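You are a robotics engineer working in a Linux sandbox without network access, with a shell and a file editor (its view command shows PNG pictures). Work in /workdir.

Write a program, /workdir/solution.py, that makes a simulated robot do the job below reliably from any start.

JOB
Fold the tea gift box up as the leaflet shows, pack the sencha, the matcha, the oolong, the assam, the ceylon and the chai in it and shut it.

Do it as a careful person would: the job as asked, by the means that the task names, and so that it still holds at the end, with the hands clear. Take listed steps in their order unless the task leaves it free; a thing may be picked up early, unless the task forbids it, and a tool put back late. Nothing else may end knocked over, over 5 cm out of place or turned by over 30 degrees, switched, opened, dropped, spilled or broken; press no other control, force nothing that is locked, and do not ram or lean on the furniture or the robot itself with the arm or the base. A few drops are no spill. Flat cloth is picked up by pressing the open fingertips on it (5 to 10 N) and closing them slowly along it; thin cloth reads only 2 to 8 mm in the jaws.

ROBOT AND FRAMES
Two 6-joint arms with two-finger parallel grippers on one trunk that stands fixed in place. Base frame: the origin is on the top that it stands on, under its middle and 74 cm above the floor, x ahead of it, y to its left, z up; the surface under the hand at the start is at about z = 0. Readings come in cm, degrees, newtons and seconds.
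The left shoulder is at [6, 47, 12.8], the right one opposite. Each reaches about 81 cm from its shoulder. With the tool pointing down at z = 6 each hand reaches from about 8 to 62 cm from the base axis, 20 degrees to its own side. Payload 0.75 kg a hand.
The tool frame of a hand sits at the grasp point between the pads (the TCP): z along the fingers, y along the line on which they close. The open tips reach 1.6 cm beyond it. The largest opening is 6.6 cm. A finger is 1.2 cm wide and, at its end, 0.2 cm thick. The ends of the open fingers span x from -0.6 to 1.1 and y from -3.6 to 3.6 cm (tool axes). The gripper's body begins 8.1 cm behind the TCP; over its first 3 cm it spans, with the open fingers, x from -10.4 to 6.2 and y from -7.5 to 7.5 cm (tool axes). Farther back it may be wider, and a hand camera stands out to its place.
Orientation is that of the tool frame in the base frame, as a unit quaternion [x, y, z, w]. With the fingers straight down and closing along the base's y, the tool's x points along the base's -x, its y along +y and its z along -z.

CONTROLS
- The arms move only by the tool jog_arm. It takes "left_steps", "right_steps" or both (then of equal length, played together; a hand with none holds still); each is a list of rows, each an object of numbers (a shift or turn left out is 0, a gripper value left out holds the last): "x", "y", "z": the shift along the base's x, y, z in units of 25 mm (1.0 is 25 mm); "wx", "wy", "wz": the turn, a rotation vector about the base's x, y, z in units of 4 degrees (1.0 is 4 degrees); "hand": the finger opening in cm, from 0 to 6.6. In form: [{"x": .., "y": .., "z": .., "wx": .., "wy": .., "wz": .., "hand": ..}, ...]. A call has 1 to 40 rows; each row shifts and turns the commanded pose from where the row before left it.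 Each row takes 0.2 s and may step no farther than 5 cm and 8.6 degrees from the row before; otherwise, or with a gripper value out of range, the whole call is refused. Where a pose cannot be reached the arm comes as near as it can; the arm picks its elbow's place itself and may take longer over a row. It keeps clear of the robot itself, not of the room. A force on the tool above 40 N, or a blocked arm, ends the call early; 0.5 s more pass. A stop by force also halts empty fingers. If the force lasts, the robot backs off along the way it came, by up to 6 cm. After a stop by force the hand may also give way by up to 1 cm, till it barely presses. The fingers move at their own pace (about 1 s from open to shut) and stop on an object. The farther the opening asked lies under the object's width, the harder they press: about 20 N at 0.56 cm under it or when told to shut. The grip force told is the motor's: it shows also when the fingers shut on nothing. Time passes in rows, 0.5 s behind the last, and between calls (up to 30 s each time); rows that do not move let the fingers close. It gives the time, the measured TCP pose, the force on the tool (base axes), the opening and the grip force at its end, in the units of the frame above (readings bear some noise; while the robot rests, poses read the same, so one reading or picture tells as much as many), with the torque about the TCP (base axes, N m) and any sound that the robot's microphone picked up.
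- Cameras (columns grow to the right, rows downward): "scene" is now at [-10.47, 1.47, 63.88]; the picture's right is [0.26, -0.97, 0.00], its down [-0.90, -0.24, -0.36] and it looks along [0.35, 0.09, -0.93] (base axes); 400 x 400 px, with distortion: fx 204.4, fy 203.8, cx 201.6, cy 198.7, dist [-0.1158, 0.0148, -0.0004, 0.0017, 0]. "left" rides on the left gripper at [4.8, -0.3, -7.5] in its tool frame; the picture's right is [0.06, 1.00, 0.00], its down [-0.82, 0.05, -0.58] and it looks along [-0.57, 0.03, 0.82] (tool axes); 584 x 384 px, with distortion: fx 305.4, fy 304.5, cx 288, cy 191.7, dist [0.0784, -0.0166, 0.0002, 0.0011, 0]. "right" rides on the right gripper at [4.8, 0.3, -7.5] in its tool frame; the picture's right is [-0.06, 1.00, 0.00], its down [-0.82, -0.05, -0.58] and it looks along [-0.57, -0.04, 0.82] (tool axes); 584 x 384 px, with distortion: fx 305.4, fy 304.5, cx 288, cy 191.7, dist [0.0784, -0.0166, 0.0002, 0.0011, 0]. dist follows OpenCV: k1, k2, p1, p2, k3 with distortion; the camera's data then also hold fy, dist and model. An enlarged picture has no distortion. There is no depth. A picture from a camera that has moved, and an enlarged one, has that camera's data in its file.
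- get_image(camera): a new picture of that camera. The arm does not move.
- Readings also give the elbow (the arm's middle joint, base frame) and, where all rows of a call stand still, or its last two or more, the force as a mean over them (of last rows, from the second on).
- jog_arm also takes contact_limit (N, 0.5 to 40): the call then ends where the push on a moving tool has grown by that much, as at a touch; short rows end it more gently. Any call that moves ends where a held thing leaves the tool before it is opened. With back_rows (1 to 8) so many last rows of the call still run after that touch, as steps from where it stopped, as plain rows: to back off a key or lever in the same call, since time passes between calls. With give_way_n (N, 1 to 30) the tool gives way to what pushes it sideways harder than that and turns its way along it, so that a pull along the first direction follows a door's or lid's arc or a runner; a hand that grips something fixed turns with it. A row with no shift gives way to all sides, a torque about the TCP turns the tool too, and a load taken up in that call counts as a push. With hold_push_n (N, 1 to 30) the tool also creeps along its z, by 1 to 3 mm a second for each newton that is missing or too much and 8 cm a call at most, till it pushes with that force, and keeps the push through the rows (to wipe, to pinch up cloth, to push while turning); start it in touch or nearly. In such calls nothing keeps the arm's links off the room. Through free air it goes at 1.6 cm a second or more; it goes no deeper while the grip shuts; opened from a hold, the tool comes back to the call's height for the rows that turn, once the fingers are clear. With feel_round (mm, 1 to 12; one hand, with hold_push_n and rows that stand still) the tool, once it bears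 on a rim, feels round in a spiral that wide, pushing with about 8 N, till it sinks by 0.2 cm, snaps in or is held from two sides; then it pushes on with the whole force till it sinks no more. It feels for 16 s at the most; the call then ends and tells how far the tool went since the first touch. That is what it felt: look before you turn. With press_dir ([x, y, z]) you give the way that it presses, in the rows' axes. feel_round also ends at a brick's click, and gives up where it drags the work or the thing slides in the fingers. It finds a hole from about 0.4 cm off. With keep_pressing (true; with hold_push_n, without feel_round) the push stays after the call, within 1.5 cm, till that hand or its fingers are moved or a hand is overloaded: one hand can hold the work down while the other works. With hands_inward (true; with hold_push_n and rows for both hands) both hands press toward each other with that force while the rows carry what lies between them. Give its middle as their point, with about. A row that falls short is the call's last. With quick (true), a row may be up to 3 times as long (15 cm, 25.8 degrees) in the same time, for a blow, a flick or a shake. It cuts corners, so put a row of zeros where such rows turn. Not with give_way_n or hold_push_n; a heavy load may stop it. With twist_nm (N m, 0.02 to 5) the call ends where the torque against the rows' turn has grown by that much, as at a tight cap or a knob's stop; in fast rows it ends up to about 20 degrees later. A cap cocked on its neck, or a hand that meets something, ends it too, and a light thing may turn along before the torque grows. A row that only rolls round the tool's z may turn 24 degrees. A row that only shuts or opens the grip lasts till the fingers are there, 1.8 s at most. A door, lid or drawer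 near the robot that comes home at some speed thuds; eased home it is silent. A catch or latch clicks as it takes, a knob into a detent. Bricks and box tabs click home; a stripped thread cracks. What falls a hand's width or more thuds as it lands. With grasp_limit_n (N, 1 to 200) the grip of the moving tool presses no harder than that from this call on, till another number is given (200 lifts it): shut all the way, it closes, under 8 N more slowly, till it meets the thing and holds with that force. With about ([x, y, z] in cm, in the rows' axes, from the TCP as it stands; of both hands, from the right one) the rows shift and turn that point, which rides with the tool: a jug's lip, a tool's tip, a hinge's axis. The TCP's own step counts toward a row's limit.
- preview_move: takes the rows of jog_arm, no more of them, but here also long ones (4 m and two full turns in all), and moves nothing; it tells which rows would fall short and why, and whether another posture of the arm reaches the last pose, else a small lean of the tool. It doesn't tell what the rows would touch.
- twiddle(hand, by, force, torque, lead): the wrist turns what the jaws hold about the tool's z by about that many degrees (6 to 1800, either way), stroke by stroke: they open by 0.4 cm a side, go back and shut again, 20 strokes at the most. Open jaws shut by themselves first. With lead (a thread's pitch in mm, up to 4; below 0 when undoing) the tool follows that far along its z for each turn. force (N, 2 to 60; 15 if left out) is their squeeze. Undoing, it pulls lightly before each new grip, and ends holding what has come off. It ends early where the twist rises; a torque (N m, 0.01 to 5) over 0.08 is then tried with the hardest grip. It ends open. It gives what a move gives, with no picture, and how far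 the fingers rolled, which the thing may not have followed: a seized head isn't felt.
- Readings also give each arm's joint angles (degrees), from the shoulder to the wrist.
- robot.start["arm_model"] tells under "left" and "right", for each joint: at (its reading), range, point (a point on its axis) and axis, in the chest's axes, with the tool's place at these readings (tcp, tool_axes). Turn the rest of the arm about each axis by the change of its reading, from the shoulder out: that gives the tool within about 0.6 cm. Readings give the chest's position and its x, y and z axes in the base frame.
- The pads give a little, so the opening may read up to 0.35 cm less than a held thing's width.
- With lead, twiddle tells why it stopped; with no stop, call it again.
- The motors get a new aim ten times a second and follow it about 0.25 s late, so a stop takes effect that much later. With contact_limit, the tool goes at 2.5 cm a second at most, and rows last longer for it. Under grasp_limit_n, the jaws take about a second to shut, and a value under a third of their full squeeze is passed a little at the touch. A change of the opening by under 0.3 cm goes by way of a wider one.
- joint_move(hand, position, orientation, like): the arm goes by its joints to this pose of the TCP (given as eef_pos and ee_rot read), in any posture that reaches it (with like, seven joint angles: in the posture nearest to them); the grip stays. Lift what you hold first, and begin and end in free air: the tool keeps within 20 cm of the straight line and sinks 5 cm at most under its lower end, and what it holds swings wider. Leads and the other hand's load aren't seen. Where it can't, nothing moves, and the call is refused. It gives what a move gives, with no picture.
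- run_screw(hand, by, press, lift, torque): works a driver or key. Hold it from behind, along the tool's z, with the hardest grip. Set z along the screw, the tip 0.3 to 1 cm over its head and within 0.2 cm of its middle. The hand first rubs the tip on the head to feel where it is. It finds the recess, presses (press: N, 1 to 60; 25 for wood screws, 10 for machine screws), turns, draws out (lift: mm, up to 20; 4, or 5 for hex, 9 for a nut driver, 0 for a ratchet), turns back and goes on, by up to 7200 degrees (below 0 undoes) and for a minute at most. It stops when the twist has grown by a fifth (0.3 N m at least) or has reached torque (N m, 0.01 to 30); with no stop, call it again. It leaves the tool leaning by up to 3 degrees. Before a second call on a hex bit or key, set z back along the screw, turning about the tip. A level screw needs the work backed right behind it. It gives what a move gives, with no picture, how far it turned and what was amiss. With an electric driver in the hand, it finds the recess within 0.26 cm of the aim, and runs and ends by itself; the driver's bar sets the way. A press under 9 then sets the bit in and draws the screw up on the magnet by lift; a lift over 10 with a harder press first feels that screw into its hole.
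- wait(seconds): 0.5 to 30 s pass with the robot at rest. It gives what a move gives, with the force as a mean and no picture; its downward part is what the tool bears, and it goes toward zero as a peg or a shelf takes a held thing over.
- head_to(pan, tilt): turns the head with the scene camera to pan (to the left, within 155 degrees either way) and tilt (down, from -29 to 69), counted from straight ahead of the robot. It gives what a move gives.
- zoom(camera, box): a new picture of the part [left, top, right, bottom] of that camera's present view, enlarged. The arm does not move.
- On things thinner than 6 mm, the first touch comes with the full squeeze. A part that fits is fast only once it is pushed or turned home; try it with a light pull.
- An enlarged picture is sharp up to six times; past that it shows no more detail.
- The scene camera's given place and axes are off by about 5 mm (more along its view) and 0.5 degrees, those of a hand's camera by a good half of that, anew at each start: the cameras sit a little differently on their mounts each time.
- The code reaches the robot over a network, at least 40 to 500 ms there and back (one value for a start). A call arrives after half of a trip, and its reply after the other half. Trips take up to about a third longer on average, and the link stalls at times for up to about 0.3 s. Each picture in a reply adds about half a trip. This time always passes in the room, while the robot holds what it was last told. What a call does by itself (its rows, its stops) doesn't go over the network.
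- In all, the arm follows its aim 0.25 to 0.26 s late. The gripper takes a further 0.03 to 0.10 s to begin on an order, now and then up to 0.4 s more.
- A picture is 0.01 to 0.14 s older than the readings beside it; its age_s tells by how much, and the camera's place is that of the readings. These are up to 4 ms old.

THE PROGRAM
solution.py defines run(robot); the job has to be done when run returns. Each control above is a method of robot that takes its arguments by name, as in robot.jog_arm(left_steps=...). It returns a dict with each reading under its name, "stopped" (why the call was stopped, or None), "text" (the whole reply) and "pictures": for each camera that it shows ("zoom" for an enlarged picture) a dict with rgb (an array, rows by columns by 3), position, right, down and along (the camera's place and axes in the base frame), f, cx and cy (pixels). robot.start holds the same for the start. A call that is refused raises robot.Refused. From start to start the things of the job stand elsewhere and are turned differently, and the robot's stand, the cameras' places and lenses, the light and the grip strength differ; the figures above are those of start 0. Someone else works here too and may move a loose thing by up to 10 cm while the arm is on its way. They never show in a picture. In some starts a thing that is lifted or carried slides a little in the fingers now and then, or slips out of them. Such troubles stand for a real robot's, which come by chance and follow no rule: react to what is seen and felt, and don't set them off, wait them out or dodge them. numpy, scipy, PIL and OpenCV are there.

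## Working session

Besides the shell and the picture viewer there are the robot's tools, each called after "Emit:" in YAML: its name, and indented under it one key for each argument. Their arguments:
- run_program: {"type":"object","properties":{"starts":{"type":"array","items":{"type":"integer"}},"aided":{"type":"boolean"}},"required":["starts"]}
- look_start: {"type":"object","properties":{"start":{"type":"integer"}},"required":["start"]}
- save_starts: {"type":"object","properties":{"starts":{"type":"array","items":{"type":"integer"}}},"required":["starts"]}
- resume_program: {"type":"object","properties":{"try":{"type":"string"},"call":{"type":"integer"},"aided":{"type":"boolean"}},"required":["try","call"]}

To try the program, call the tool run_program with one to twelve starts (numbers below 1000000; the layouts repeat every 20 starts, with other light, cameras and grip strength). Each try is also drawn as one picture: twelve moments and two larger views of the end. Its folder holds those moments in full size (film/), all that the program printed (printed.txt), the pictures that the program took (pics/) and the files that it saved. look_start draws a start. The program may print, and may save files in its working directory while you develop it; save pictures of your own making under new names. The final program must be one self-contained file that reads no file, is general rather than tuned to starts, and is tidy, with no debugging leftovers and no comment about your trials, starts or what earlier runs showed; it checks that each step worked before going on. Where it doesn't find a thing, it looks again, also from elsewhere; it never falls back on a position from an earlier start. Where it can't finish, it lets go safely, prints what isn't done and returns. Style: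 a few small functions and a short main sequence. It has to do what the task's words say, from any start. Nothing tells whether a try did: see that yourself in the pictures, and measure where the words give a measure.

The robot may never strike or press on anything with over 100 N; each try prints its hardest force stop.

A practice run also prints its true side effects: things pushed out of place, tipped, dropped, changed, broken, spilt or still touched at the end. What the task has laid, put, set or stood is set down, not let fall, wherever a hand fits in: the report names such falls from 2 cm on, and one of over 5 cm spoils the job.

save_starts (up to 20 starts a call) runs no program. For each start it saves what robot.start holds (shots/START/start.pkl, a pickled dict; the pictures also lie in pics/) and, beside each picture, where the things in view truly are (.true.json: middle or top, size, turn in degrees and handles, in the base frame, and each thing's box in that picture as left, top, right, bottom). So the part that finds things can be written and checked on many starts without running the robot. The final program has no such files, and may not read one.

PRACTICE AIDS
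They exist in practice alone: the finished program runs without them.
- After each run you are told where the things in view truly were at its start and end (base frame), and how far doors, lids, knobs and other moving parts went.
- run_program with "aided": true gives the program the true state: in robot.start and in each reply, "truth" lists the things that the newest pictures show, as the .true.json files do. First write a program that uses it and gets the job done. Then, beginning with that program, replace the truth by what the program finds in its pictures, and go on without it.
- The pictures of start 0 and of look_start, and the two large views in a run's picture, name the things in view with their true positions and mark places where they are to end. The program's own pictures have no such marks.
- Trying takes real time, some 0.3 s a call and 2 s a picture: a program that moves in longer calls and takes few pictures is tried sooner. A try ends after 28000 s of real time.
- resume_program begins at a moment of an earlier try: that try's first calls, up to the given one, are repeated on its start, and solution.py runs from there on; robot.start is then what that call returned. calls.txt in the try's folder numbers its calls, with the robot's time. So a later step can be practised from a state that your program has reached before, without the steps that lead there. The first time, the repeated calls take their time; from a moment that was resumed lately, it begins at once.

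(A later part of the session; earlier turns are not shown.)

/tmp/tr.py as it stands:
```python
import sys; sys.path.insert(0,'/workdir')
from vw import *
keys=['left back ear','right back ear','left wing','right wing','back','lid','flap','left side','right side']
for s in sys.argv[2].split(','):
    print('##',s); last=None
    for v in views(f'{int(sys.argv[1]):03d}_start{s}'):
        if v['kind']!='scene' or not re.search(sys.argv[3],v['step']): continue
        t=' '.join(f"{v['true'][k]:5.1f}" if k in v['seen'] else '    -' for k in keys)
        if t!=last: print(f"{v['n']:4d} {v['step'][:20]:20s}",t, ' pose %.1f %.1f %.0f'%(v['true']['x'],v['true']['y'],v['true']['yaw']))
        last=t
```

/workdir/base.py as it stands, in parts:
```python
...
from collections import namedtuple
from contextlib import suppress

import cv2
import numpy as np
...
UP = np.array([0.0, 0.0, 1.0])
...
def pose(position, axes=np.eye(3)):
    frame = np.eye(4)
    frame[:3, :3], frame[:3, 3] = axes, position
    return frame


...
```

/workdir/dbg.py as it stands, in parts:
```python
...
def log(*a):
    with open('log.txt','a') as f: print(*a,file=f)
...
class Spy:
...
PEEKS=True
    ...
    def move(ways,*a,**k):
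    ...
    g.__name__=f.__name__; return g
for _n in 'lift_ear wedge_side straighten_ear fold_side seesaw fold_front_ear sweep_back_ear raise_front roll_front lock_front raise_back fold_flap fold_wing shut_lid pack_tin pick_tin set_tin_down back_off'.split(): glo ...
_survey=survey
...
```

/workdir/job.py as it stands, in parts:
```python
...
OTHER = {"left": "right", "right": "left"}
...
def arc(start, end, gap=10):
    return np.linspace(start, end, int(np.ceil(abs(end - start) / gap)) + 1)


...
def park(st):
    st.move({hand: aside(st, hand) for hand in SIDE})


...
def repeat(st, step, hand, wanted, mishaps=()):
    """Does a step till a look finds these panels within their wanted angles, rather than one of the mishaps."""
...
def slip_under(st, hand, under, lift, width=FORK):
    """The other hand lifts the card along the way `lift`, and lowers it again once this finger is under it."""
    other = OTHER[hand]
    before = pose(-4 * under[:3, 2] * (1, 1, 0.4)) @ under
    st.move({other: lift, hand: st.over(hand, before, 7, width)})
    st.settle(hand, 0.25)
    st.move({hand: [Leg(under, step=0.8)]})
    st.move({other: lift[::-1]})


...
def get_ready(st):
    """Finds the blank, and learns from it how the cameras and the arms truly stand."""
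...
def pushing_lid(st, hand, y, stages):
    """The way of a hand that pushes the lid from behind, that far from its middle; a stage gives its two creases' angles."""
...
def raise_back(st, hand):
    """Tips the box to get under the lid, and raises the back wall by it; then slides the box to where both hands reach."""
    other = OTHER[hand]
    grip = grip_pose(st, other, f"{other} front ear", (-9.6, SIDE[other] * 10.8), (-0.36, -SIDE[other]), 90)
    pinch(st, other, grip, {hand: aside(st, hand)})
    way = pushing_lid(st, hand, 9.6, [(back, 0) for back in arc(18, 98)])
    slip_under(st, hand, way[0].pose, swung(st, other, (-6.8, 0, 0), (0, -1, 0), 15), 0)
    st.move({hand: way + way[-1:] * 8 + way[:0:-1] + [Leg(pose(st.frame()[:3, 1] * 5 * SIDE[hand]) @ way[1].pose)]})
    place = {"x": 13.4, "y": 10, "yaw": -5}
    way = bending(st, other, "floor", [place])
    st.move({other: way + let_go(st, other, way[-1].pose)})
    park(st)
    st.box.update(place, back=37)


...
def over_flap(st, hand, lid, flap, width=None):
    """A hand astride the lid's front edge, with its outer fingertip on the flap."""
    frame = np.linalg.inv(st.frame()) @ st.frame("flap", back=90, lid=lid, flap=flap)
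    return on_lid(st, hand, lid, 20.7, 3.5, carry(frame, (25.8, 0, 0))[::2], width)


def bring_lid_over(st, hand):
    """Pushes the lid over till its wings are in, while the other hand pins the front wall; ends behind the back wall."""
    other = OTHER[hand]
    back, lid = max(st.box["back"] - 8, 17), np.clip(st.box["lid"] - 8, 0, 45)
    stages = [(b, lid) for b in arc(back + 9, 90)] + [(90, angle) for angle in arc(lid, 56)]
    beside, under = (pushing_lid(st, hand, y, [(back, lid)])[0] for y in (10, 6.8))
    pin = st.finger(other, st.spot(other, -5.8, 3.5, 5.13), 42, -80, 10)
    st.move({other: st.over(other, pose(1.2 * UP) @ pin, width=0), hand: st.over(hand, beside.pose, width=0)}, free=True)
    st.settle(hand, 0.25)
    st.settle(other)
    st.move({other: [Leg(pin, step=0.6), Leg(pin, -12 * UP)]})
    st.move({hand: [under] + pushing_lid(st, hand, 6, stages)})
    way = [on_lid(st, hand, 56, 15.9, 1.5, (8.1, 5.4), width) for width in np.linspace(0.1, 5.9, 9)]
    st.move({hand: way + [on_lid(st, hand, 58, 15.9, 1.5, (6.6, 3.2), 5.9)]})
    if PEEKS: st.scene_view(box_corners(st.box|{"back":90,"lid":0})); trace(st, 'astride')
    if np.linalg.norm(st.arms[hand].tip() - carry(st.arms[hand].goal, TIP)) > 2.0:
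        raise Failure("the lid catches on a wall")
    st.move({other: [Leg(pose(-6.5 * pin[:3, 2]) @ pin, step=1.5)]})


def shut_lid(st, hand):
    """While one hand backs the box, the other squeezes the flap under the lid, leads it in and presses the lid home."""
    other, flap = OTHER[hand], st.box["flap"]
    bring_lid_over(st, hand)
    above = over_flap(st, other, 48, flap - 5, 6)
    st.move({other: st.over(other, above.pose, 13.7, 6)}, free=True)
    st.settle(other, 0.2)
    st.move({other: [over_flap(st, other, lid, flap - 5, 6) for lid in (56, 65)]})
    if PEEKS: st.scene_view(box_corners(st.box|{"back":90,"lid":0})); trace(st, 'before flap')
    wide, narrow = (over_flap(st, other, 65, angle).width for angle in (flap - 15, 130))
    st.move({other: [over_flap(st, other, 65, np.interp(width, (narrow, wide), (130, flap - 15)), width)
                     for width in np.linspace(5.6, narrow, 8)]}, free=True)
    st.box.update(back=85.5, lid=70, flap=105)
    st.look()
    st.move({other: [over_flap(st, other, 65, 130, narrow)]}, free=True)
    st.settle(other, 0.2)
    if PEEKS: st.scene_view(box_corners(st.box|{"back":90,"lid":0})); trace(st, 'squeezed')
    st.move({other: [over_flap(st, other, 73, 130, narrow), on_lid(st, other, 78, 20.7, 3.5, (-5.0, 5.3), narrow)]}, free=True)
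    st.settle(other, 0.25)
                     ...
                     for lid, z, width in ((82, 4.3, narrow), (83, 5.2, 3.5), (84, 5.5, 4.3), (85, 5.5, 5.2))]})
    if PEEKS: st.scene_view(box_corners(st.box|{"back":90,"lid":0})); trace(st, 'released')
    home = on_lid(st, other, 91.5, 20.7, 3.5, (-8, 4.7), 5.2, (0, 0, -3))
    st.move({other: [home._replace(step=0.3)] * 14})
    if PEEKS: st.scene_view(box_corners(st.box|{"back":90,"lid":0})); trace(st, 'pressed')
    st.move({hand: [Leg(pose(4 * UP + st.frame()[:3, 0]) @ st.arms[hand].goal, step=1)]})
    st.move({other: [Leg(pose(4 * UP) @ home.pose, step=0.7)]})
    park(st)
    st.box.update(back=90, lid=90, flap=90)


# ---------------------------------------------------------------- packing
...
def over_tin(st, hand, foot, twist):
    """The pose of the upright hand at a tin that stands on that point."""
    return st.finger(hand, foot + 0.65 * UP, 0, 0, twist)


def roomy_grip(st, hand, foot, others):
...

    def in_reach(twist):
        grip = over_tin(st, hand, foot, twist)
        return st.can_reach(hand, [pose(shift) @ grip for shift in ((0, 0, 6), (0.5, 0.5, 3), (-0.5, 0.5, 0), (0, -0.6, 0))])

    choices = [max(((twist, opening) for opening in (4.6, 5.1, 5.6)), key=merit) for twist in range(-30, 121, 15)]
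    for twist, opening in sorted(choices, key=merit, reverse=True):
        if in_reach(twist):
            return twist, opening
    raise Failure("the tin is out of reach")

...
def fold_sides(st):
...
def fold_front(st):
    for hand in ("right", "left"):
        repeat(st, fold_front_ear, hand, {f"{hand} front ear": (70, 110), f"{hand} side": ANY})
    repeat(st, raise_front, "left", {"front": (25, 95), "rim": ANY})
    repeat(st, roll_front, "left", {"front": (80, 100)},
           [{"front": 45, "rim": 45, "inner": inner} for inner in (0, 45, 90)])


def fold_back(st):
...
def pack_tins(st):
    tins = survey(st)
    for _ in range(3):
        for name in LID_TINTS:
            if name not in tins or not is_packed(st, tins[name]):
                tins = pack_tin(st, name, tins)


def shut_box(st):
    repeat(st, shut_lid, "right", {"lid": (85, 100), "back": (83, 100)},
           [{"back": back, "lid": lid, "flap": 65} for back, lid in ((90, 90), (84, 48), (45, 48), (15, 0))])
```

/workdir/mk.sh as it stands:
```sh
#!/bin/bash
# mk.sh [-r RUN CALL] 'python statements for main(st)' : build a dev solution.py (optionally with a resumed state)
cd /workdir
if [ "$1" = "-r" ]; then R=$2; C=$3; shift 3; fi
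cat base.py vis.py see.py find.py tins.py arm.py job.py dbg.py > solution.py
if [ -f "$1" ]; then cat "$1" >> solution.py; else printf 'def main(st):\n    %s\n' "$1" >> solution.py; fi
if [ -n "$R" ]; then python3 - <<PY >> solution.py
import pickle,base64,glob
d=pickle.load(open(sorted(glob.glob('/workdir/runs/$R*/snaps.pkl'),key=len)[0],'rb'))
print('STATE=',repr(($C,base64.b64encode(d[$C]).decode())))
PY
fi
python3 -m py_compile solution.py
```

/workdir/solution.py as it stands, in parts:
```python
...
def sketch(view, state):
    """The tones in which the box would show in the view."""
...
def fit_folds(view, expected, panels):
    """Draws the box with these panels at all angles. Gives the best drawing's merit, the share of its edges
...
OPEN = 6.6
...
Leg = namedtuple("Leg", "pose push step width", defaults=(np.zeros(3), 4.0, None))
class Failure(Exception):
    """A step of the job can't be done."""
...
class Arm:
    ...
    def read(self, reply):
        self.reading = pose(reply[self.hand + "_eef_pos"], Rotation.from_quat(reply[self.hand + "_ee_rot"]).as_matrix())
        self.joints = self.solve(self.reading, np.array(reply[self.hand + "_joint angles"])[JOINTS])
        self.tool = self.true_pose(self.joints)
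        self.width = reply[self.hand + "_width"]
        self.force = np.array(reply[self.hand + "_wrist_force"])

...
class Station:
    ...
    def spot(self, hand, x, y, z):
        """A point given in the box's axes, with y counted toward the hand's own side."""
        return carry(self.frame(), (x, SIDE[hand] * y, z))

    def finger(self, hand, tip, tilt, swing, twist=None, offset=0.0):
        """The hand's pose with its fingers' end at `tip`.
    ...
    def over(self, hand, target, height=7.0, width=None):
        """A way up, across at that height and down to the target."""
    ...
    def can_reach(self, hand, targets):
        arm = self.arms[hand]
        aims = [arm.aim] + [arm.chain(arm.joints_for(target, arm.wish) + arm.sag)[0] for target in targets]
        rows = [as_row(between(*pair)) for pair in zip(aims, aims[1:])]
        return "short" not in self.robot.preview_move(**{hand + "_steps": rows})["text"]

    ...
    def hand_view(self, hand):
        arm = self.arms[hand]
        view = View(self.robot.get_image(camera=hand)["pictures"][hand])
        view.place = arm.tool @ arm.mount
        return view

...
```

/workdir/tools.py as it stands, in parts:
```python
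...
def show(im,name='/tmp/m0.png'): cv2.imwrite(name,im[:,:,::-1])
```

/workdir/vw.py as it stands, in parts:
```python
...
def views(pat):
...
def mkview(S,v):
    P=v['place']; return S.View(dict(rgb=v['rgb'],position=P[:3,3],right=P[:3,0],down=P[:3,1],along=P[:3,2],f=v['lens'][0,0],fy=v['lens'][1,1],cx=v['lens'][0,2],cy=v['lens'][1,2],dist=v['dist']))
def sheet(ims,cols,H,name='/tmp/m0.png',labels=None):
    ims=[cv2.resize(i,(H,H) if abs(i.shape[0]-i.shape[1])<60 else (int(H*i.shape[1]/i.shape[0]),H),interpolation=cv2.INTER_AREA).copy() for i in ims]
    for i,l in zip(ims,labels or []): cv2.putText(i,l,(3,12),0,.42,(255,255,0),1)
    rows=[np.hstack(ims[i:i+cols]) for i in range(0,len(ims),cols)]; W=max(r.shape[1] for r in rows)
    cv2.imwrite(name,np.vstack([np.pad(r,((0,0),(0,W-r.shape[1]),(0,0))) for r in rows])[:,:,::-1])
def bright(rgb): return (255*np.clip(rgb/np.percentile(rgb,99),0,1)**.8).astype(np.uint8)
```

```bash
cd /workdir; python3 - <<'E'
from vw import *
for pat in ('068_*','069_*'):
  out={}
  for v in views(pat):
    if v['kind']=='scene' and re.match('fold_flap|fold_wing|raise_back',v['step']):
        t=v['things']['tea gift box']; T=v['true']
        out.setdefault(v['run'],[]).append(f"{v['step'][5:9]} z{t['centre'][2]:.1f} b{T['back']:.0f} f{T['flap']:.0f} ({T['x']:.1f},{T['y']:.1f},{T['yaw']:.0f})")
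  for k,o in out.items(): print(k[4:],' | '.join(o))
E
python3 /tmp/tr.py 069 0,1,2,3,4,6,12,15 'shut_lid' | cut -c1-200
```

```text
start10 _bac z0.2 b38 f0 (13.3,10.3,-7) | flap z0.2 b12 f74 (12.7,9.4,-5) | wing z0.2 b14 f74 (12.5,9.5,-5) | wing z0.2 b15 f74 (12.4,9.3,-7) | wing z0.2 b15 f74 (12.4,9.3,-7) | wing z0.2 b15 f74 (12.4,9.3,-7)
start12 _bac z0.2 b38 f0 (13.5,9.8,-6) | flap z0.2 b13 f76 (13.0,9.4,-5) | wing z0.2 b14 f75 (12.8,9.6,-4) | wing z0.2 b15 f75 (12.8,9.4,-5) | wing z0.2 b15 f75 (12.8,9.4,-5) | wing z0.2 b15 f75 (12.8,9.4,-5)
start13 _bac z0.2 b38 f0 (13.4,10.2,-6) | flap z0.2 b12 f73 (13.0,9.8,-4) | wing z0.2 b14 f73 (12.9,9.8,-4) | wing z0.2 b16 f73 (12.8,9.7,-6) | wing z0.2 b16 f73 (12.8,9.7,-6) | wing z0.2 b16 f73 (12.8,9.7,-6)
start15 _bac z0.2 b39 f0 (13.4,10.1,-5) | flap z0.2 b13 f75 (12.9,9.3,-3) | wing z0.2 b14 f75 (12.7,9.3,-2) | wing z0.2 b15 f75 (12.7,9.1,-3) | wing z0.2 b15 f75 (12.7,9.1,-3) | wing z0.2 b15 f75 (12.7,9.1,-3)
start3 _bac z0.2 b38 f0 (13.4,10.1,-6) | flap z0.2 b13 f72 (12.5,9.2,-3) | wing z0.2 b15 f72 (12.3,9.4,-3) | wing z0.2 b16 f72 (12.0,9.1,-5) | wing z0.2 b16 f72 (12.0,9.1,-5) | wing z0.2 b16 f72 (12.0,9.1,-5)
start5 _bac z0.2 b0 f0 (13.4,10.2,-5) | flap z0.2 b12 f73 (12.9,9.5,-4) | wing z0.2 b15 f73 (12.9,9.5,-4) | wing z0.2 b16 f73 (12.7,9.4,-6) | wing z0.2 b16 f73 (12.7,9.4,-6) | wing z0.2 b16 f73 (12.7,9.4,-6)
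start7 _bac z0.2 b38 f0 (13.5,10.7,-6) | flap z0.2 b13 f76 (13.2,10.2,-5) | wing z0.2 b14 f76 (12.9,10.3,-5) | wing z0.2 b15 f76 (12.6,9.9,-6) | wing z0.2 b15 f76 (12.6,9.9,-6) | wing z0.2 b15 f76 (12.6,9.9,-6)
start8 _bac z0.2 b39 f0 (13.7,10.5,-5) | flap z0.2 b11 f79 (13.4,10.0,-4) | wing z0.2 b13 f79 (13.1,10.1,-4) | wing z0.2 b14 f79 (13.0,9.6,-5) | wing z0.2 b14 f79 (13.0,9.6,-5) | wing z0.2 b14 f79 (13.0,9.6,-5)
start0 _bac z0.2 b0 f0 (13.2,9.9,-5) | flap z0.2 b14 f64 (12.4,8.9,-3) | wing z0.2 b15 f63 (12.1,9.1,-3) | wing z0.2 b17 f63 (12.0,8.8,-5) | wing z0.2 b17 f63 (12.0,8.8,-5) | wing z0.2 b17 f63 (12.0,8.8,-5)
start1 _bac z0.2 b0 f0 (13.2,10.6,-6) | flap z0.2 b13 f69 (12.5,9.9,-4) | wing z0.2 b15 f69 (12.4,9.8,-3) | wing z0.2 b16 f69 (12.4,9.8,-5) | wing z0.2 b16 f69 (12.4,9.8,-5) | wing z0.2 b16 f69 (12.4,9.8,-5)
start12 _bac z0.2 b38 f0 (13.6,10.2,-6) | flap z0.2 b12 f65 (13.0,9.6,-5) | wing z0.2 b14 f64 (12.7,9.9,-5) | wing z0.2 b15 f64 (12.6,9.7,-7) | wing z0.2 b15 f64 (12.6,9.7,-7) | wing z0.2 b15 f64 (12.6,9.7,-7)
start15 _bac z0.2 b38 f0 (13.4,10.1,-6) | flap z0.2 b14 f64 (12.6,9.4,-3) | wing z0.2 b15 f64 (12.5,9.4,-2) | wing z0.2 b16 f64 (12.6,9.2,-3) | wing z0.2 b16 f64 (12.6,9.2,-3) | wing z0.2 b16 f64 (12.6,9.2,-3)
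start2 _bac z0.2 b38 f0 (13.3,9.9,-5) | flap z0.2 b14 f64 (12.8,9.0,-3) | wing z0.2 b15 f64 (12.6,9.1,-3) | wing z0.2 b17 f64 (12.4,8.7,-4) | wing z0.2 b17 f64 (12.4,8.7,-4) | wing z0.2 b17 f64 (12.4,8.7,-4)
start3 _bac z0.2 b38 f0 (13.5,10.1,-5) | flap z0.2 b13 f63 (12.8,9.0,-3) | wing z0.2 b15 f63 (12.6,9.2,-3) | wing z0.2 b16 f63 (12.3,8.7,-4) | wing z0.2 b16 f63 (12.3,8.7,-4) | wing z0.2 b16 f63 (12.3,8.7,-4)
start4 _bac z0.2 b38 f0 (13.6,10.6,-6) | flap z0.2 b14 f64 (12.7,9.9,-3) | wing z0.2 b15 f64 (12.3,10.2,-3) | wing z0.2 b17 f64 (12.1,9.8,-6) | wing z0.2 b17 f64 (12.1,9.8,-6) | wing z0.2 b17 f64 (12.1,9.8,-6)
start6 _bac z0.2 b39 f0 (13.4,10.2,-6) | flap z0.2 b14 f65 (12.8,9.3,-4) | wing z0.2 b15 f65 (12.4,9.5,-4) | wing z0.5 b15 f65 (12.3,9.1,-5) | wing z0.5 b15 f65 (12.3,9.1,-5) | wing z0.5 b15 f65 (12.3,9.1,-5)
start7 _bac z0.2 b38 f0 (13.1,10.2,-6) | flap z0.2 b17 f0 (12.2,9.6,-3) | flap z1.5 b12 f66 (11.4,8.1,-1) | wing z1.4 b12 f66 (11.3,8.2,0) | wing z1.4 b12 f66 (11.3,8.2,0) | wing z1.4 b12 f66 (11.3,8.2,0) | wing z1.6 b13 f66 (11.1,8.4,1) | wing z1.6 b12 f66 (11.1,8.4,1)
start8 _bac z0.2 b38 f0 (13.3,10.2,-5) | flap z0.2 b16 f0 (12.4,9.6,-2)
## 0
 256 shut_lid right           -  92.7     -     -  90.6  48.5  61.4     -     -  pose 12.0 9.4 -1
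 262 shut_lid right           -  92.6  94.0  95.7  90.7  62.7  61.4     -     -  pose 11.6 9.5 0
 264 shut_lid right           -  92.5     -  95.7  85.3  74.1  85.1     -     -  pose 12.3 9.3 -5
 268 shut_lid right           -  89.1  94.0     -  84.8  74.1  88.2     -     -  pose 12.6 9.2 -9
 272 shut_lid right           -  89.3     -     -  86.3  83.6  91.7     -     -  pose 12.7 9.2 -14
 274 shut_lid right           -  89.3     -     -  86.6  86.4  90.9     -     -  pose 12.2 9.3 -13
 276 shut_lid right           -  90.3     -     -  87.9  94.7  85.0     -     -  pose 12.2 9.4 -13
 280 shut_lid right        89.6  89.6  93.8     -  87.4  95.2     -  89.7     -  pose 12.2 9.4 -13
## 1
 263 shut_lid right           -  92.7     -     -  90.6  57.0  68.3     -     -  pose 12.5 10.4 -2
 269 shut_lid right           -  92.7  93.9  94.5  90.6  64.0  68.3     -     -  pose 12.5 10.4 -2
 271 shut_lid right           -  89.9     -  94.5  84.9  74.2  87.5     -     -  pose 12.8 10.5 -5
 275 shut_lid right           -  89.1     -  94.5  84.7  73.5  91.2     -     -  pose 13.1 10.5 -11
 279 shut_lid right           -  89.2     -     -  86.3  83.2  91.8     -     -  pose 13.2 10.5 -14
 281 shut_lid right           -  89.3     -     -  87.2  88.7  89.9     -     -  pose 13.1 10.5 -14
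 283 shut_lid right           -  91.9     -     -  89.3  93.8  86.2     -     -  pose 13.1 10.6 -14
 287 shut_lid right        90.6     -  93.6     -  87.4  94.4     -  89.7     -  pose 13.1 10.6 -15
## 2
 268 shut_lid right           -  92.5     -  95.1  90.6  46.7     -     -     -  pose 12.6 8.4 -0
 274 shut_lid right           -  92.5  93.6  95.1  90.7  60.7  63.2     -     -  pose 12.4 8.5 -0
 276 shut_lid right           -  92.5  93.6     -  88.4  68.3  93.2     -     -  pose 13.2 8.3 -7
 280 shut_lid right           -  92.5  93.5     -  86.0  70.6  96.0     -     -  pose 13.4 8.3 -14
 284 shut_lid right           -  89.2     -     -  86.0  81.5  91.9     -     -  pose 13.3 8.6 -17
 286 shut_lid right           -  89.3     -     -  87.2  88.9  89.8     -     -  pose 13.1 8.7 -17
 288 shut_lid right           -  91.2     -     -  88.7  94.4  85.5     -     -  pose 13.1 8.7 -17
 292 shut_lid right        89.8  89.6  93.4     -  87.4  95.0     -  89.7     -  pose 13.1 8.7 -17
## 3
 258 shut_lid right           -  92.6     -     -  90.6  51.3  58.5     -     -  pose 12.5 9.1 -1
 264 shut_lid right           -  92.6  92.9  95.9  90.6  61.8  58.4     -     -  pose 12.4 9.2 -1
 266 shut_lid right           -  91.8  92.8  95.9  84.6  71.5  88.8     -     -  pose 13.0 8.9 -5
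 270 shut_lid right        89.1  89.1  92.8     -  84.2  71.4  96.1     -     -  pose 13.3 8.5 -10
 272 shut_lid right           -  89.2     -     -  86.0  81.9  91.9     -     -  pose 13.5 8.3 -12
 274 shut_lid right           -  89.3     -     -  86.6  86.1  91.0     -     -  pose 12.9 8.4 -11
 276 shut_lid right           -  90.6     -     -  88.2  94.3  85.5     -     -  pose 12.9 8.5 -11
 280 shut_lid right        89.4  89.4  92.4     -  87.3  94.6     -  89.6     -  pose 12.9 8.5 -11
## 4
 277 shut_lid right           -  92.6     -     -  90.6  49.6  58.3     -     -  pose 11.8 10.7 -3
 282 shut_lid right           -  92.6  90.6  91.0  90.6  63.8  58.3     -     -  pose 11.7 10.7 -2
 284 shut_lid right           -  91.0  90.6     -  85.0  74.1  89.5     -     -  pose 12.2 10.5 -7
 288 shut_lid right           -  89.1  90.5     -  84.8  74.1  92.6     -     -  pose 12.6 10.6 -14
 292 shut_lid right           -  89.2     -     -  86.2  83.4  91.7     -     -  pose 12.4 10.7 -17
 294 shut_lid right           -  89.3     -     -  87.1  89.0  89.7     -     -  pose 12.2 10.8 -16
 296 shut_lid right           -  91.3     -     -  88.6  94.5  85.4     -     -  pose 12.1 10.8 -16
 300 shut_lid right        89.7     -  90.1     -  87.4  95.1     -  89.7     -  pose 12.1 10.9 -16
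## 6
 251 shut_lid right           -  93.2     -     -  90.7  50.9  56.5     -     -  pose 12.6 9.3 1
 257 shut_lid right           -  93.2  95.2  95.9  90.6  62.4  56.5     -     -  pose 12.5 9.3 -0
 259 shut_lid right           -  90.9  95.2  95.8  84.6  72.0  94.2     -     -  pose 12.7 9.3 -5
 263 shut_lid right           -  89.2  95.2     -  84.5  72.8  95.5     -     -  pose 13.0 9.4 -11
 267 shut_lid right           -  89.3     -     -  86.4  84.6  91.5     -     -  pose 13.2 9.6 -14
 269 shut_lid right           -  89.4     -     -  88.6  85.2  92.9     -     -  pose 13.1 9.6 -13
 271 shut_lid right           -  90.0     -     -  89.5  92.7  87.4     -     -  pose 13.1 9.6 -13
 275 shut_lid right        89.5  89.5  94.9     -  89.1  93.3     -  89.4     -  pose 13.1 9.6 -13
## 12
 276 shut_lid right           -  91.5     -     -  90.6  49.7  55.1     -     -  pose 12.2 10.2 -1
 282 shut_lid right           -  91.5  94.9  91.1  90.6  60.5  57.1     -     -  pose 12.0 10.3 -2
 284 shut_lid right           -  91.5  94.9  91.1  84.5  69.7 103.4     -     -  pose 12.4 9.9 -6
 288 shut_lid right           -  89.1  94.7  91.1  84.0  70.5 107.1     -     -  pose 12.7 10.3 -9
 290 shut_lid right           -  89.2     -     -  86.2  83.0  92.5     -     -  pose 12.9 10.4 -12
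 292 shut_lid right           -  89.3     -     -  87.1  87.1  90.8     -     -  pose 12.3 10.6 -12
 294 shut_lid right           -  91.1     -     -  88.5  94.2  85.6     -     -  pose 12.3 10.6 -12
 298 shut_lid right        89.9     -  94.4     -  87.4  94.9     -  89.7     -  pose 12.3 10.6 -12
## 15
 259 shut_lid right           -  93.2     -     -  90.7  53.5  63.4     -     -  pose 12.4 9.5 -3
 265 shut_lid right           -  93.2  96.9  91.4  90.7  62.0  63.4     -     -  pose 12.4 9.5 -3
 267 shut_lid right           -  90.6  96.9  91.4  85.0  73.4  85.5     -     -  pose 12.9 9.5 -6
 271 shut_lid right        89.1  89.3  96.8     -  84.6  73.2  87.9     -     -  pose 13.2 9.3 -11
 275 shut_lid right           -  89.2     -     -  86.1  82.6  91.8     -     -  pose 13.2 9.3 -14
 277 shut_lid right           -  89.3     -     -  87.0  89.4  89.4     -     -  pose 13.0 9.5 -14
 279 shut_lid right           -  92.1     -     -  89.2  93.9  86.1     -     -  pose 13.0 9.5 -14
 283 shut_lid right        90.6  90.6  96.2     -  87.5  94.8     -  89.7     -  pose 13.0 9.5 -14
```

```bash
cd /workdir; cat > /tmp/sp.py <<'E'
import sys; sys.path.insert(0,'/workdir')
from vw import *
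import solution as S, time
ims=[];lab=[]
for v in views(sys.argv[1]):
    if v['step']=='side_peek' and v['kind']=='left':
        view=mkview(S,v); T=v['true']; t0=time.time()
        res=[]
        for g in ({'back':88,'lid':93,'flap':85},{'back':86,'lid':85,'flap':85}):
            st={**v['box'],**g}
            m,q,f=S.fit_folds(view,st,['lid','back']); res.append(f"m{m:.0f} q{q:.2f} back {f['back']:.1f} lid {f['lid']:.1f} dx {f['x']-T['x']:.2f} dy {f['y']-T['y']:.2f} dyaw {f['yaw']-T['yaw']:.1f}")
        print(v['run'],f"true {T['back']:.1f} {T['lid']:.1f} |",' | '.join(res),f'{time.time()-t0:.1f}s')
        sk=S.sketch(view,f); im=bright(v['rgb']).copy(); e=cv2.Canny((sk*100).astype(np.uint8),15,30)>0; im[e]=(255,0,0); ims.append(im); lab.append(v['run'])
sheet(ims[:6],3,280,labels=lab)
E
python3 /tmp/sp.py '069_*'
```

```text
069_start0 true 87.4 95.2 | m512 q0.58 back 96.0 lid 88.7 dx 0.68 dy 0.30 dyaw 0.8 | m386 q0.54 back 98.8 lid 86.0 dx 0.75 dy 0.23 dyaw 0.8 2.4s
069_start1 true 87.4 94.4 | m174 q0.46 back 91.6 lid 92.7 dx 0.67 dy 0.36 dyaw 0.8 | m423 q0.55 back 99.7 lid 85.0 dx 0.64 dy 0.36 dyaw 0.4 2.2s
069_start12 true 87.4 94.9 | m345 q0.53 back 92.6 lid 91.8 dx 0.44 dy 0.29 dyaw 0.8 | m390 q0.55 back 99.7 lid 85.0 dx 0.70 dy 0.32 dyaw 1.0 2.0s
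069_start15 true 87.5 94.8 | m206 q0.48 back 92.6 lid 92.1 dx 0.29 dy 0.28 dyaw -0.4 | m241 q0.50 back 101.0 lid 79.0 dx 0.49 dy 0.24 dyaw 0.8 2.0s
069_start2 true 87.4 95.0 | m448 q0.54 back 91.6 lid 92.4 dx 0.31 dy 0.28 dyaw 1.9 | m589 q0.59 back 95.0 lid 89.4 dx 0.34 dy 0.17 dyaw 1.0 2.1s
069_start3 true 87.3 94.6 | m710 q0.64 back 92.3 lid 91.4 dx 0.35 dy 0.18 dyaw 1.5 | m543 q0.59 back 99.4 lid 85.0 dx 0.51 dy 0.10 dyaw 0.9 2.0s
069_start4 true 87.4 95.1 | m573 q0.59 back 91.0 lid 93.0 dx 0.30 dy 0.34 dyaw -0.1 | m570 q0.59 back 98.4 lid 86.6 dx 0.42 dy 0.30 dyaw -0.3 2.0s
069_start6 true 89.1 93.3 | m189 q0.47 back 90.0 lid 94.3 dx 0.55 dy 0.33 dyaw 0.1 | m467 q0.57 back 100.0 lid 85.0 dx 0.62 dy 0.26 dyaw 0.4 1.9s
```

View /tmp/m0.png

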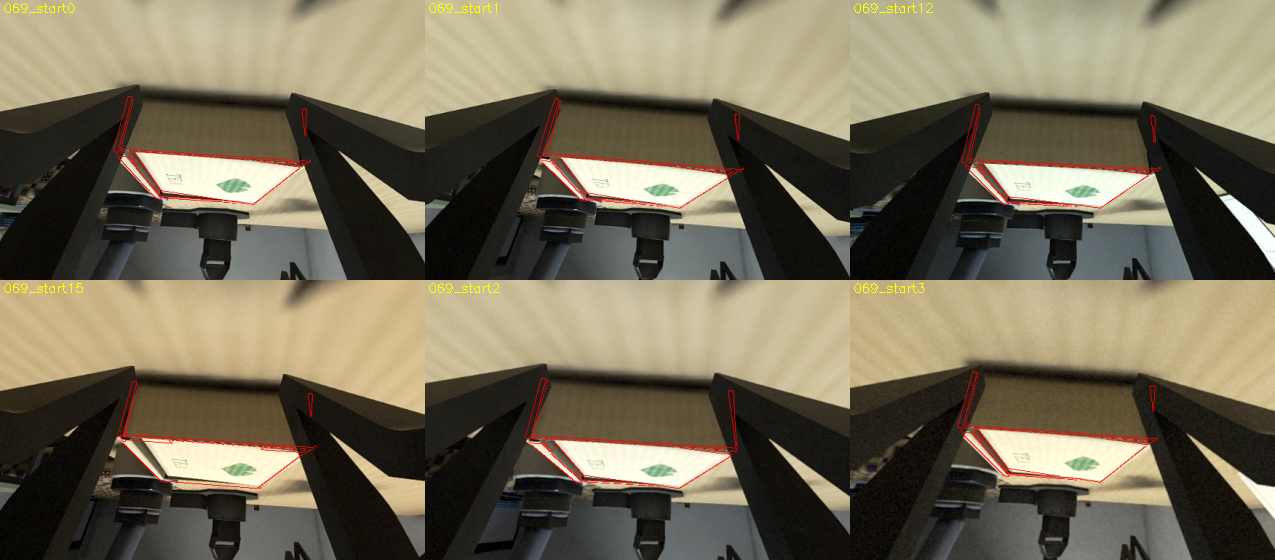

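```bash
cd /workdir; python3 - <<'E'
s=open('job.py').read()
def rep(a,b):
    global s
    assert s.count(a)==1,(s.count(a),a)
    s=s.replace(a,b)
rep('''    def in_reach(twist):
        grip = over_tin(st, hand, foot, twist)
        return st.can_reach(hand, [pose(shift) @ grip for shift in ((0, 0, 6), (0.5, 0.5, 3), (-0.5, 0.5, 0), (0, -0.6, 0))])

    choices = [max(((twist, opening) for opening in (4.6, 5.1, 5.6)), key=merit) for twist in range(-30, 121, 15)]
    for twist, opening in sorted(choices, key=merit, reverse=True):
        if in_reach(twist):
            return twist, opening
''','''    def in_reach(twist, margin):
        shifts = [(0, 0, 6), *margin * np.array([(1, 1, 0), (-1, 1, 0), (-1, -1, 0), (1, -1, 0)])]
        return st.can_reach(hand, [pose(shift) @ over_tin(st, hand, foot, twist) for shift in shifts])

    choices = [max(((twist, opening) for opening in (4.6, 5.1, 5.6)), key=merit) for twist in range(-30, 121, 15)]
    for margin, (twist, opening) in product((1.2, 0.5), sorted(choices, key=merit, reverse=True)):
        if in_reach(twist, margin):
            return twist, opening
''')
rep('''    back, lid = max(st.box["back"] - 8, 17), np.clip(st.box["lid"] - 8, 0, 45)
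    stages = [(b, lid) for b in arc(back + 9, 90)] + [(90, angle) for angle in arc(lid, 56)]
    beside, under = (pushing_lid(st, hand, y, [(back, lid)])[0] for y in (10, 6.8))
''','''    stages = [(back, 0) for back in arc(26, 90)] + [(90, lid) for lid in arc(0, 56)]
    beside, under = (pushing_lid(st, hand, y, [(17, 0)])[0] for y in (10, 6.8))
''')
rep('''    other, flap = OTHER[hand], st.box["flap"]
''','''    other = OTHER[hand]
''')
rep('over_flap(st, other, 48, flap - 5, 6)','over_flap(st, other, 48, 60, 6)')
rep('over_flap(st, other, lid, flap - 5, 6)','over_flap(st, other, lid, 60, 6)')
rep('for angle in (flap - 15, 130))','for angle in (50, 130))')
rep('(130, flap - 15)), width)','(130, 50)), width)')
rep('''    st.box.update(back=90, lid=90, flap=90)

''','''    st.box.update(back=88, lid=93, flap=85)


def lid_is_down(st, hand):
    """Looks at the box from the side, where a gap under the lid would show."""
    st.move({hand: st.over(hand, st.finger(hand, st.spot(hand, 0, 15.5, 4), 30, 0, 90), 8, OPEN)}, free=True)
    _, _, seen = fit_folds(st.hand_view(hand), {**st.box, "back": 88, "lid": 90}, ["lid"])
    park(st)
    if PEEKS: log("   side look", seen["lid"])
    return seen["lid"] > 90


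def press_lid(st, hand):
    down = st.finger(hand, st.spot(hand, -3.3, 0, 4.5), 15, 35)
    st.move({hand: st.over(hand, pose(3 * UP) @ down, 9, 0) + [Leg(down, -4 * UP, 0.3)] * 16 + [Leg(pose(4 * UP) @ down, step=0.7)]})
    park(st)

''')
rep('''    repeat(st, shut_lid, "right", {"lid": (85, 100), "back": (83, 100)},
           [{"back": back, "lid": lid, "flap": 65} for back, lid in ((90, 90), (84, 48), (45, 48), (15, 0))])
''','''    repeat(st, shut_lid, "right", {"lid": (80, 105), "back": (80, 100)},
           [{"back": back, "lid": lid, "flap": 65} for back, lid in ((88, 93), (84, 48), (45, 48), (15, 0))])
    for _ in range(3):
        if lid_is_down(st, "left"):
            return
        press_lid(st, "left")
    raise Failure("the lid won't stay down")
''')
rep('place = {"x": 13.4, "y": 10, "yaw": -5}','place = {"x": 13.7, "y": 10.2, "yaw": -5}')
open('job.py','w').write(s)
s=open('base.py').read()
rep('from contextlib import suppress\n','from contextlib import suppress\nfrom itertools import product\n')
open('base.py','w').write(s)
E
cat > e2.py <<'E'
def main(st):
    get_ready(st); fold_sides(st); fold_front(st); fold_back(st); pack_tins(st); shut_box(st)
E
sed -i 's/ shut_lid pack_tin/ shut_lid lid_is_down press_lid pack_tin/' dbg.py
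./mk.sh e2.py; python3 fake.py 4 2>&1 | cut -c1-200 | tail -12; python3 - <<'E'
import sys; sys.path.insert(0,'/workdir')
from vw import *
import solution as S
for v in views('069_*'):
    if v['step']=='side_peek' and v['kind']=='left':
        m,q,f=S.fit_folds(mkview(S,v),{**v['box'],'back':88,'lid':90,'flap':85},['lid']); print(v['run'],round(q,2),f['lid'],v['true']['lid'])
E
```

```text
start 4
  fold_over:863<fold_flap:1140 hands 1.9;
  fold_over:863<fold_wing:1154 hands 1.6;
  fold_over:863<fold_wing:1154 hands 1.6;
  pick_tin:1325 right pole 3.2;
  set_tin_down:1337 right jump -26.0;
  park:753<survey:1251 right limit 7.8; right jump -28.3;
  bring_lid_over:1182<shut_lid:1198 left jump -25.5; right leaflet 1.0;
  bring_lid_over:1185<shut_lid:1198 right leaflet 1.0;
  bring_lid_over:1186<shut_lid:1198 right leaflet 1.1;
time 673 ["FAILURE the lid won't stay down\n"]
069_start0 0.47 96.4 95.2
069_start1 0.46 96.3 94.4
069_start12 0.49 96.6 94.9
069_start15 0.48 96.4 94.8
069_start2 0.49 96 95.0
069_start3 0.56 95.7 94.6
069_start4 0.54 96 95.1
069_start6 0.47 96 93.3
```

```bash
cd /workdir; sed -i 's/return seen\["lid"\] > 90/return seen["lid"] > 91.5/; s/{\*\*st.box, "back": 88, "lid": 90}, \["lid"\])/{**st.box, "back": 88, "lid": 92}, ["lid"])/' job.py; ./mk.sh e2.py; python3 fake.py 8 | tail -2
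```

```text
  bring_lid_over:1182<shut_lid:1198 left jump -25.5;
time 621 []
```

Emit:
run_program:
  starts: [5,7,8,9,10,11,13,14,16,17,18,19]
  aided: true

```text
start 5: the program ran to its end; ended at 481 s after 344 calls; force stops 0; side effects: none; picture: runs/070_start5/film.png
truly, at the start (base frame, cm): tea gift box middle [16.5, 7.5, 0.2], turned -92.0 degrees; sencha middle [4.4, 29.5, 1.0], turned -81.0 degrees; tea gift box inside top [16.7, 7.5, 0.3], turned -92.0 degrees; matcha middle [6.1, -16.0, 1.0], turned -83.0 degrees; oolong middle [11.8, 29.3, 1.0], turned -83.0 degrees; assam middle [13.6, -16.3, 1.0], turned -69.0 degrees; ceylon middle [22.0, 29.3, 1.0], turned -86.0 degrees; chai middle [24.0, -9.5, 1.0], turned -85.0 degrees; orange t-shirt middle [41.0, 52.3, 2.2], its own corners (two of the hem, then the upper outer ends) [[38.7, 57.3, 0.3], [41.6, 51.9, 0.2], [34.8, 49.1, 0.1], [52.5, 56.7, 0.2]], the middle of its top edge [44.5, 47.8, 0.2], 22% lying open; teal shorts middle [16.4, 70.5, 1.8], its own corners (two of the hem, then the upper outer ends) [[10.8, 71.4, 0.1], [20.5, 72.1, 0.1], [27.8, 71.3, 0.2], [20.8, 67.9, 0.1]], the middle of its top edge [28.2, 65.2, 0.6], 41% lying open; tea gift box left back ear middle [25.7, 17.5, 0.2], turned to 0.0 degrees (shut 90.0, open 0.0); tea gift box left lid wing middle [34.4, 16.2, 0.2], turned to 0.0 degrees (shut 90.0, open 0.0); tea gift box left side middle [16.9, 17.9, 0.2], turned to -0.0 degrees (shut 90.0, open 0.0); tea gift box left front ear middle [7.7, 18.2, 0.2], turned to -0.0 degrees (shut 90.0, open 0.0)
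truly, at the end (base frame, cm): tea gift box middle [13.4, 10.1, 0.2], turned -94.0 degrees; sencha middle [11.6, 14.6, 1.3], turned -68.0 degrees; tea gift box inside top [13.5, 10.1, 0.3], turned -94.0 degrees; matcha middle [11.1, 5.8, 1.3], turned -83.0 degrees; oolong middle [11.0, 36.4, 1.0], turned -86.0 degrees; assam middle [13.6, -16.3, 1.0], turned -69.0 degrees; ceylon middle [22.0, 29.3, 1.0], turned -86.0 degrees; chai middle [24.0, -9.5, 1.0], turned -85.0 degrees; tea gift box left lid wing middle [30.6, 16.6, 4.7], turned to 90.5 degrees (shut 90.0, open 0.0); tea gift box left side middle [13.9, 18.3, 2.4], turned to 89.0 degrees (shut 90.0, open 0.0); tea gift box left back ear middle [19.9, 15.3, 2.4], turned to 93.2 degrees (shut 90.0, open 0.0); orange t-shirt middle [41.0, 52.3, 2.2], its own corners (two of the hem, then the upper outer ends) [[38.7, 57.3, 0.3], [41.6, 51.9, 0.2], [34.8, 49.1, 0.1], [52.5, 56.7, 0.2]], the middle of its top edge [44.5, 47.8, 0.2], 22% lying open; tea gift box right lid wing middle [29.6, 1.4, 4.7], turned to 95.4 degrees (shut 90.0, open 0.0); tea gift box left front ear middle [7.4, 15.9, 2.5], turned to 89.6 degrees (shut 90.0, open 0.0); tea gift box back wall middle [22.2, 9.5, 0.8], turned to 15.5 degrees (shut 90.0, open 0.0); tea gift box lid middle [30.3, 8.9, 3.0], turned to -0.1 degrees (shut 90.0, open 0.0)
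truly, parts that move: tea gift box left back ear turns from 90 (shut) to 0 (open) degrees: 0 at the start, -35 to 94.6 on the way, 93.2 at the end; tea gift box left lid wing turns from 90 (shut) to 0 (open) degrees: 0 at the start, 0 to 162 on the way, 90.5 at the end; tea gift box left side turns from 90 (shut) to 0 (open) degrees: -0 at the start, -0 to 148.4 on the way, 89 at the end; tea gift box left front ear turns from 90 (shut) to 0 (open) degrees: -0 at the start, -35.1 to 114.6 on the way, 89.6 at the end; tea gift box right side turns from 90 (shut) to 0 (open) degrees: -0 at the start, -0 to 140.1 on the way, 89 at the end; tea gift box right front ear turns from 90 (shut) to 0 (open) degrees: -0 at the start, -11.9 to 104.2 on the way, 89.6 at the end; tea gift box right back ear turns from 90 (shut) to 0 (open) degrees: 0 at the start, -11.9 to 94.5 on the way, 92.8 at the end; tea gift box front wall turns from 90 (shut) to 0 (open) degrees: -0 at the start, -0 to 90.5 on the way, 89.4 at the end

start 7: the program ran to its end; ended at 603 s after 287 calls; force stops 0; side effects: none; picture: runs/070_start7/film.png
truly, at the start (base frame, cm): tea gift box middle [16.6, 5.7, 0.2], turned -84.0 degrees; sencha middle [3.4, 27.6, 1.0], turned -98.0 degrees; tea gift box inside top [16.8, 5.7, 0.3], turned -84.0 degrees; matcha middle [5.9, -13.3, 1.0], turned -79.0 degrees; oolong middle [10.5, 30.5, 1.0], turned -99.0 degrees; assam middle [14.9, -16.3, 1.0], turned -77.0 degrees; ceylon middle [24.3, 29.9, 1.0], turned -110.0 degrees; chai middle [23.1, -14.2, 1.0], turned -89.0 degrees; tea gift box left lid wing middle [33.1, 16.9, 0.2], turned to 0.0 degrees (shut 90.0, open 0.0); tea gift box left back ear middle [24.3, 17.0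, 0.2], turned to 0.0 degrees (shut 90.0, open 0.0); tea gift box left side middle [15.5, 16.0, 0.2], turned to -0.0 degrees (shut 90.0, open 0.0); box leaflet middle [52.6, 9.5, 13.4], turned -84.0 degrees; tea gift box lid middle [33.9, 7.5, 0.2], turned to 0.0 degrees (shut 90.0, open 0.0); tea gift box back wall middle [25.5, 6.6, 0.2], turned to 0.0 degrees (shut 90.0, open 0.0); orange t-shirt middle [41.0, 52.3, 2.2], its own corners (two of the hem, then the upper outer ends) [[38.7, 57.3, 0.3], [41.6, 51.9, 0.2], [34.8, 49.1, 0.1], [52.5, 56.7, 0.2]], the middle of its top edge [44.5, 47.8, 0.2], 22% lying open; tea gift box lid flap middle [41.8, 8.3, 0.2], turned to -0.1 degrees (shut 90.0, open 0.0)
truly, at the end (base frame, cm): tea gift box middle [13.0, 10.3, 0.2], turned -105.0 degrees; tea gift box inside top [13.2, 10.2, 0.3], turned -105.0 degrees; tea gift box left side middle [15.1, 18.2, 2.4], turned to 89.6 degrees (shut 90.0, open 0.0); tea gift box left lid wing middle [15.4, 17.4, 2.8], turned to 96.5 degrees (shut 90.0, open 0.0); orange t-shirt middle [41.0, 52.3, 2.2], its own corners (two of the hem, then the upper outer ends) [[38.7, 57.3, 0.3], [41.6, 51.9, 0.2], [34.8, 49.1, 0.1], [52.5, 56.7, 0.2]], the middle of its top edge [44.5, 47.8, 0.2], 22% lying open; tea gift box lid middle [13.7, 10.1, 4.5], turned to 93.9 degrees (shut 90.0, open 0.0); tea gift box back wall middle [19.5, 8.6, 2.4], turned to 87.3 degrees (shut 90.0, open 0.0); tea gift box wall top middle [6.8, 11.9, 4.7], turned to 84.7 degrees (shut 90.0, open 0.0); tea gift box lid flap middle [7.6, 11.7, 2.6], turned to 85.7 degrees (shut 90.0, open 0.0); tea gift box inner wall middle [7.2, 11.8, 2.5], turned to 94.3 degrees (shut 90.0, open 0.0); tea gift box front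 wall middle [6.5, 12.0, 2.4], turned to 89.4 degrees (shut 90.0, open 0.0); tea gift box right back ear middle [17.7, 3.2, 2.4], turned to 89.9 degrees (shut 90.0, open 0.0); tea gift box right lid wing middle [11.5, 2.8, 2.8], turned to 94.1 degrees (shut 90.0, open 0.0); tea gift box right side middle [10.9, 2.4, 2.4], turned to 89.6 degrees (shut 90.0, open 0.0); box leaflet middle [51.1, 11.6, 13.3], turned -89.0 degrees; teal shorts middle [16.4, 70.5, 1.8], its own corners (two of the hem, then the upper outer ends) [[10.8, 71.4, 0.1], [20.5, 72.1, 0.1], [27.8, 71.3, 0.2], [20.8, 67.9, 0.1]], the middle of its top edge [28.2, 65.2, 0.6], 41% lying open
truly, parts that move: tea gift box left lid wing turns from 90 (shut) to 0 (open) degrees: 0 at the start, 0 to 172 on the way, 96.5 at the end; tea gift box left back ear turns from 90 (shut) to 0 (open) degrees: 0 at the start, -30.1 to 94.4 on the way, 89.8 at the end; tea gift box left side turns from 90 (shut) to 0 (open) degrees: -0 at the start, -0 to 147.3 on the way, 89.6 at the end; tea gift box lid turns from 90 (shut) to 0 (open) degrees: 0 at the start, -0.8 to 94 on the way, 93.9 at the end; tea gift box back wall turns from 90 (shut) to 0 (open) degrees: 0 at the start, -1.8 to 90.6 on the way, 87.3 at the end; tea gift box lid flap turns from 90 (shut) to 0 (open) degrees: -0.1 at the start, -0.1 to 127.4 on the way, 85.7 at the end; tea gift box right side turns from 90 (shut) to 0 (open) degrees: -0 at the start, -0 to 141.1 on the way, 89.6 at the end; tea gift box right front ear turns from 90 (shut) to 0 (open) degrees: -0 at the start, -13.8 to 105.1 on the way, 89.6 at the end

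start 8: the program ran to its end; ended at 663 s after 283 calls; force stops 2, the hardest at 54 N; side effects: tea box front is still touched; tea box lid is still touched; picture: runs/070_start8/film.png
truly, at the start (base frame, cm): tea gift box middle [17.1, 5.5, 0.2], turned -86.0 degrees; sencha middle [2.6, 26.2, 1.0], turned -108.0 degrees; tea gift box inside top [17.2, 5.5, 0.3], turned -86.0 degrees; matcha middle [3.7, -11.7, 1.0], turned -113.0 degrees; oolong middle [10.8, 28.7, 1.0], turned -96.0 degrees; assam middle [14.5, -12.0, 1.0], turned -71.0 degrees; ceylon middle [19.0, 29.8, 1.0], turned -54.0 degrees; chai middle [21.1, -15.9, 1.0], turned -88.0 degrees; orange t-shirt middle [41.0, 52.3, 2.2], its own corners (two of the hem, then the upper outer ends) [[38.7, 57.3, 0.3], [41.6, 51.9, 0.2], [34.8, 49.1, 0.1], [52.5, 56.7, 0.2]], the middle of its top edge [44.5, 47.8, 0.2], 22% lying open; tea gift box left back ear middle [25.1, 16.5, 0.2], turned to 0.0 degrees (shut 90.0, open 0.0); tea gift box left lid wing middle [33.9, 16.2, 0.2], turned to 0.0 degrees (shut 90.0, open 0.0); tea gift box left side middle [16.3, 15.9, 0.2], turned to -0.0 degrees (shut 90.0, open 0.0); tea gift box left front ear middle [7.1, 15.2, 0.2], turned to -0.0 degrees (shut 90.0, open 0.0); tea gift box lid middle [34.3, 6.8, 0.2], turned to 0.0 degrees (shut 90.0, open 0.0); tea gift box back wall middle [26.0, 6.2, 0.2], turned to 0.0 degrees (shut 90.0, open 0.0); box leaflet middle [53.1, 8.2, 13.4], turned -86.0 degrees
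truly, at the end (base frame, cm): tea gift box middle [13.2, 8.4, 0.2], turned -103.0 degrees; tea gift box lid flap middle [8.0, 9.6, 6.4], turned to 88.7 degrees (shut 90.0, open 0.0); tea gift box lid middle [14.3, 8.1, 6.4], turned to 78.3 degrees (shut 90.0, open 0.0); tea gift box wall top middle [7.0, 9.8, 4.6], turned to 93.8 degrees (shut 90.0, open 0.0); tea gift box inner wall middle [7.4, 9.7, 2.4], turned to 85.3 degrees (shut 90.0, open 0.0); tea gift box front wall middle [6.7, 9.9, 2.4], turned to 89.3 degrees (shut 90.0, open 0.0); tea gift box left front ear middle [8.3, 15.0, 2.4], turned to 89.6 degrees (shut 90.0, open 0.0); tea gift box left lid wing middle [15.3, 15.7, 4.8], turned to 91.8 degrees (shut 90.0, open 0.0); tea gift box right lid wing middle [11.8, 0.9, 4.8], turned to 94.8 degrees (shut 90.0, open 0.0); tea gift box left side middle [15.1, 16.3, 2.4], turned to 89.5 degrees (shut 90.0, open 0.0); tea gift box right side middle [11.3, 0.4, 2.4], turned to 89.5 degrees (shut 90.0, open 0.0); tea gift box back wall middle [19.9, 6.8, 2.4], turned to 85.5 degrees (shut 90.0, open 0.0); tea gift box right back ear middle [18.1, 1.4, 2.4], turned to 89.2 degrees (shut 90.0, open 0.0); box leaflet middle [51.7, 9.8, 13.3], turned -90.0 degrees
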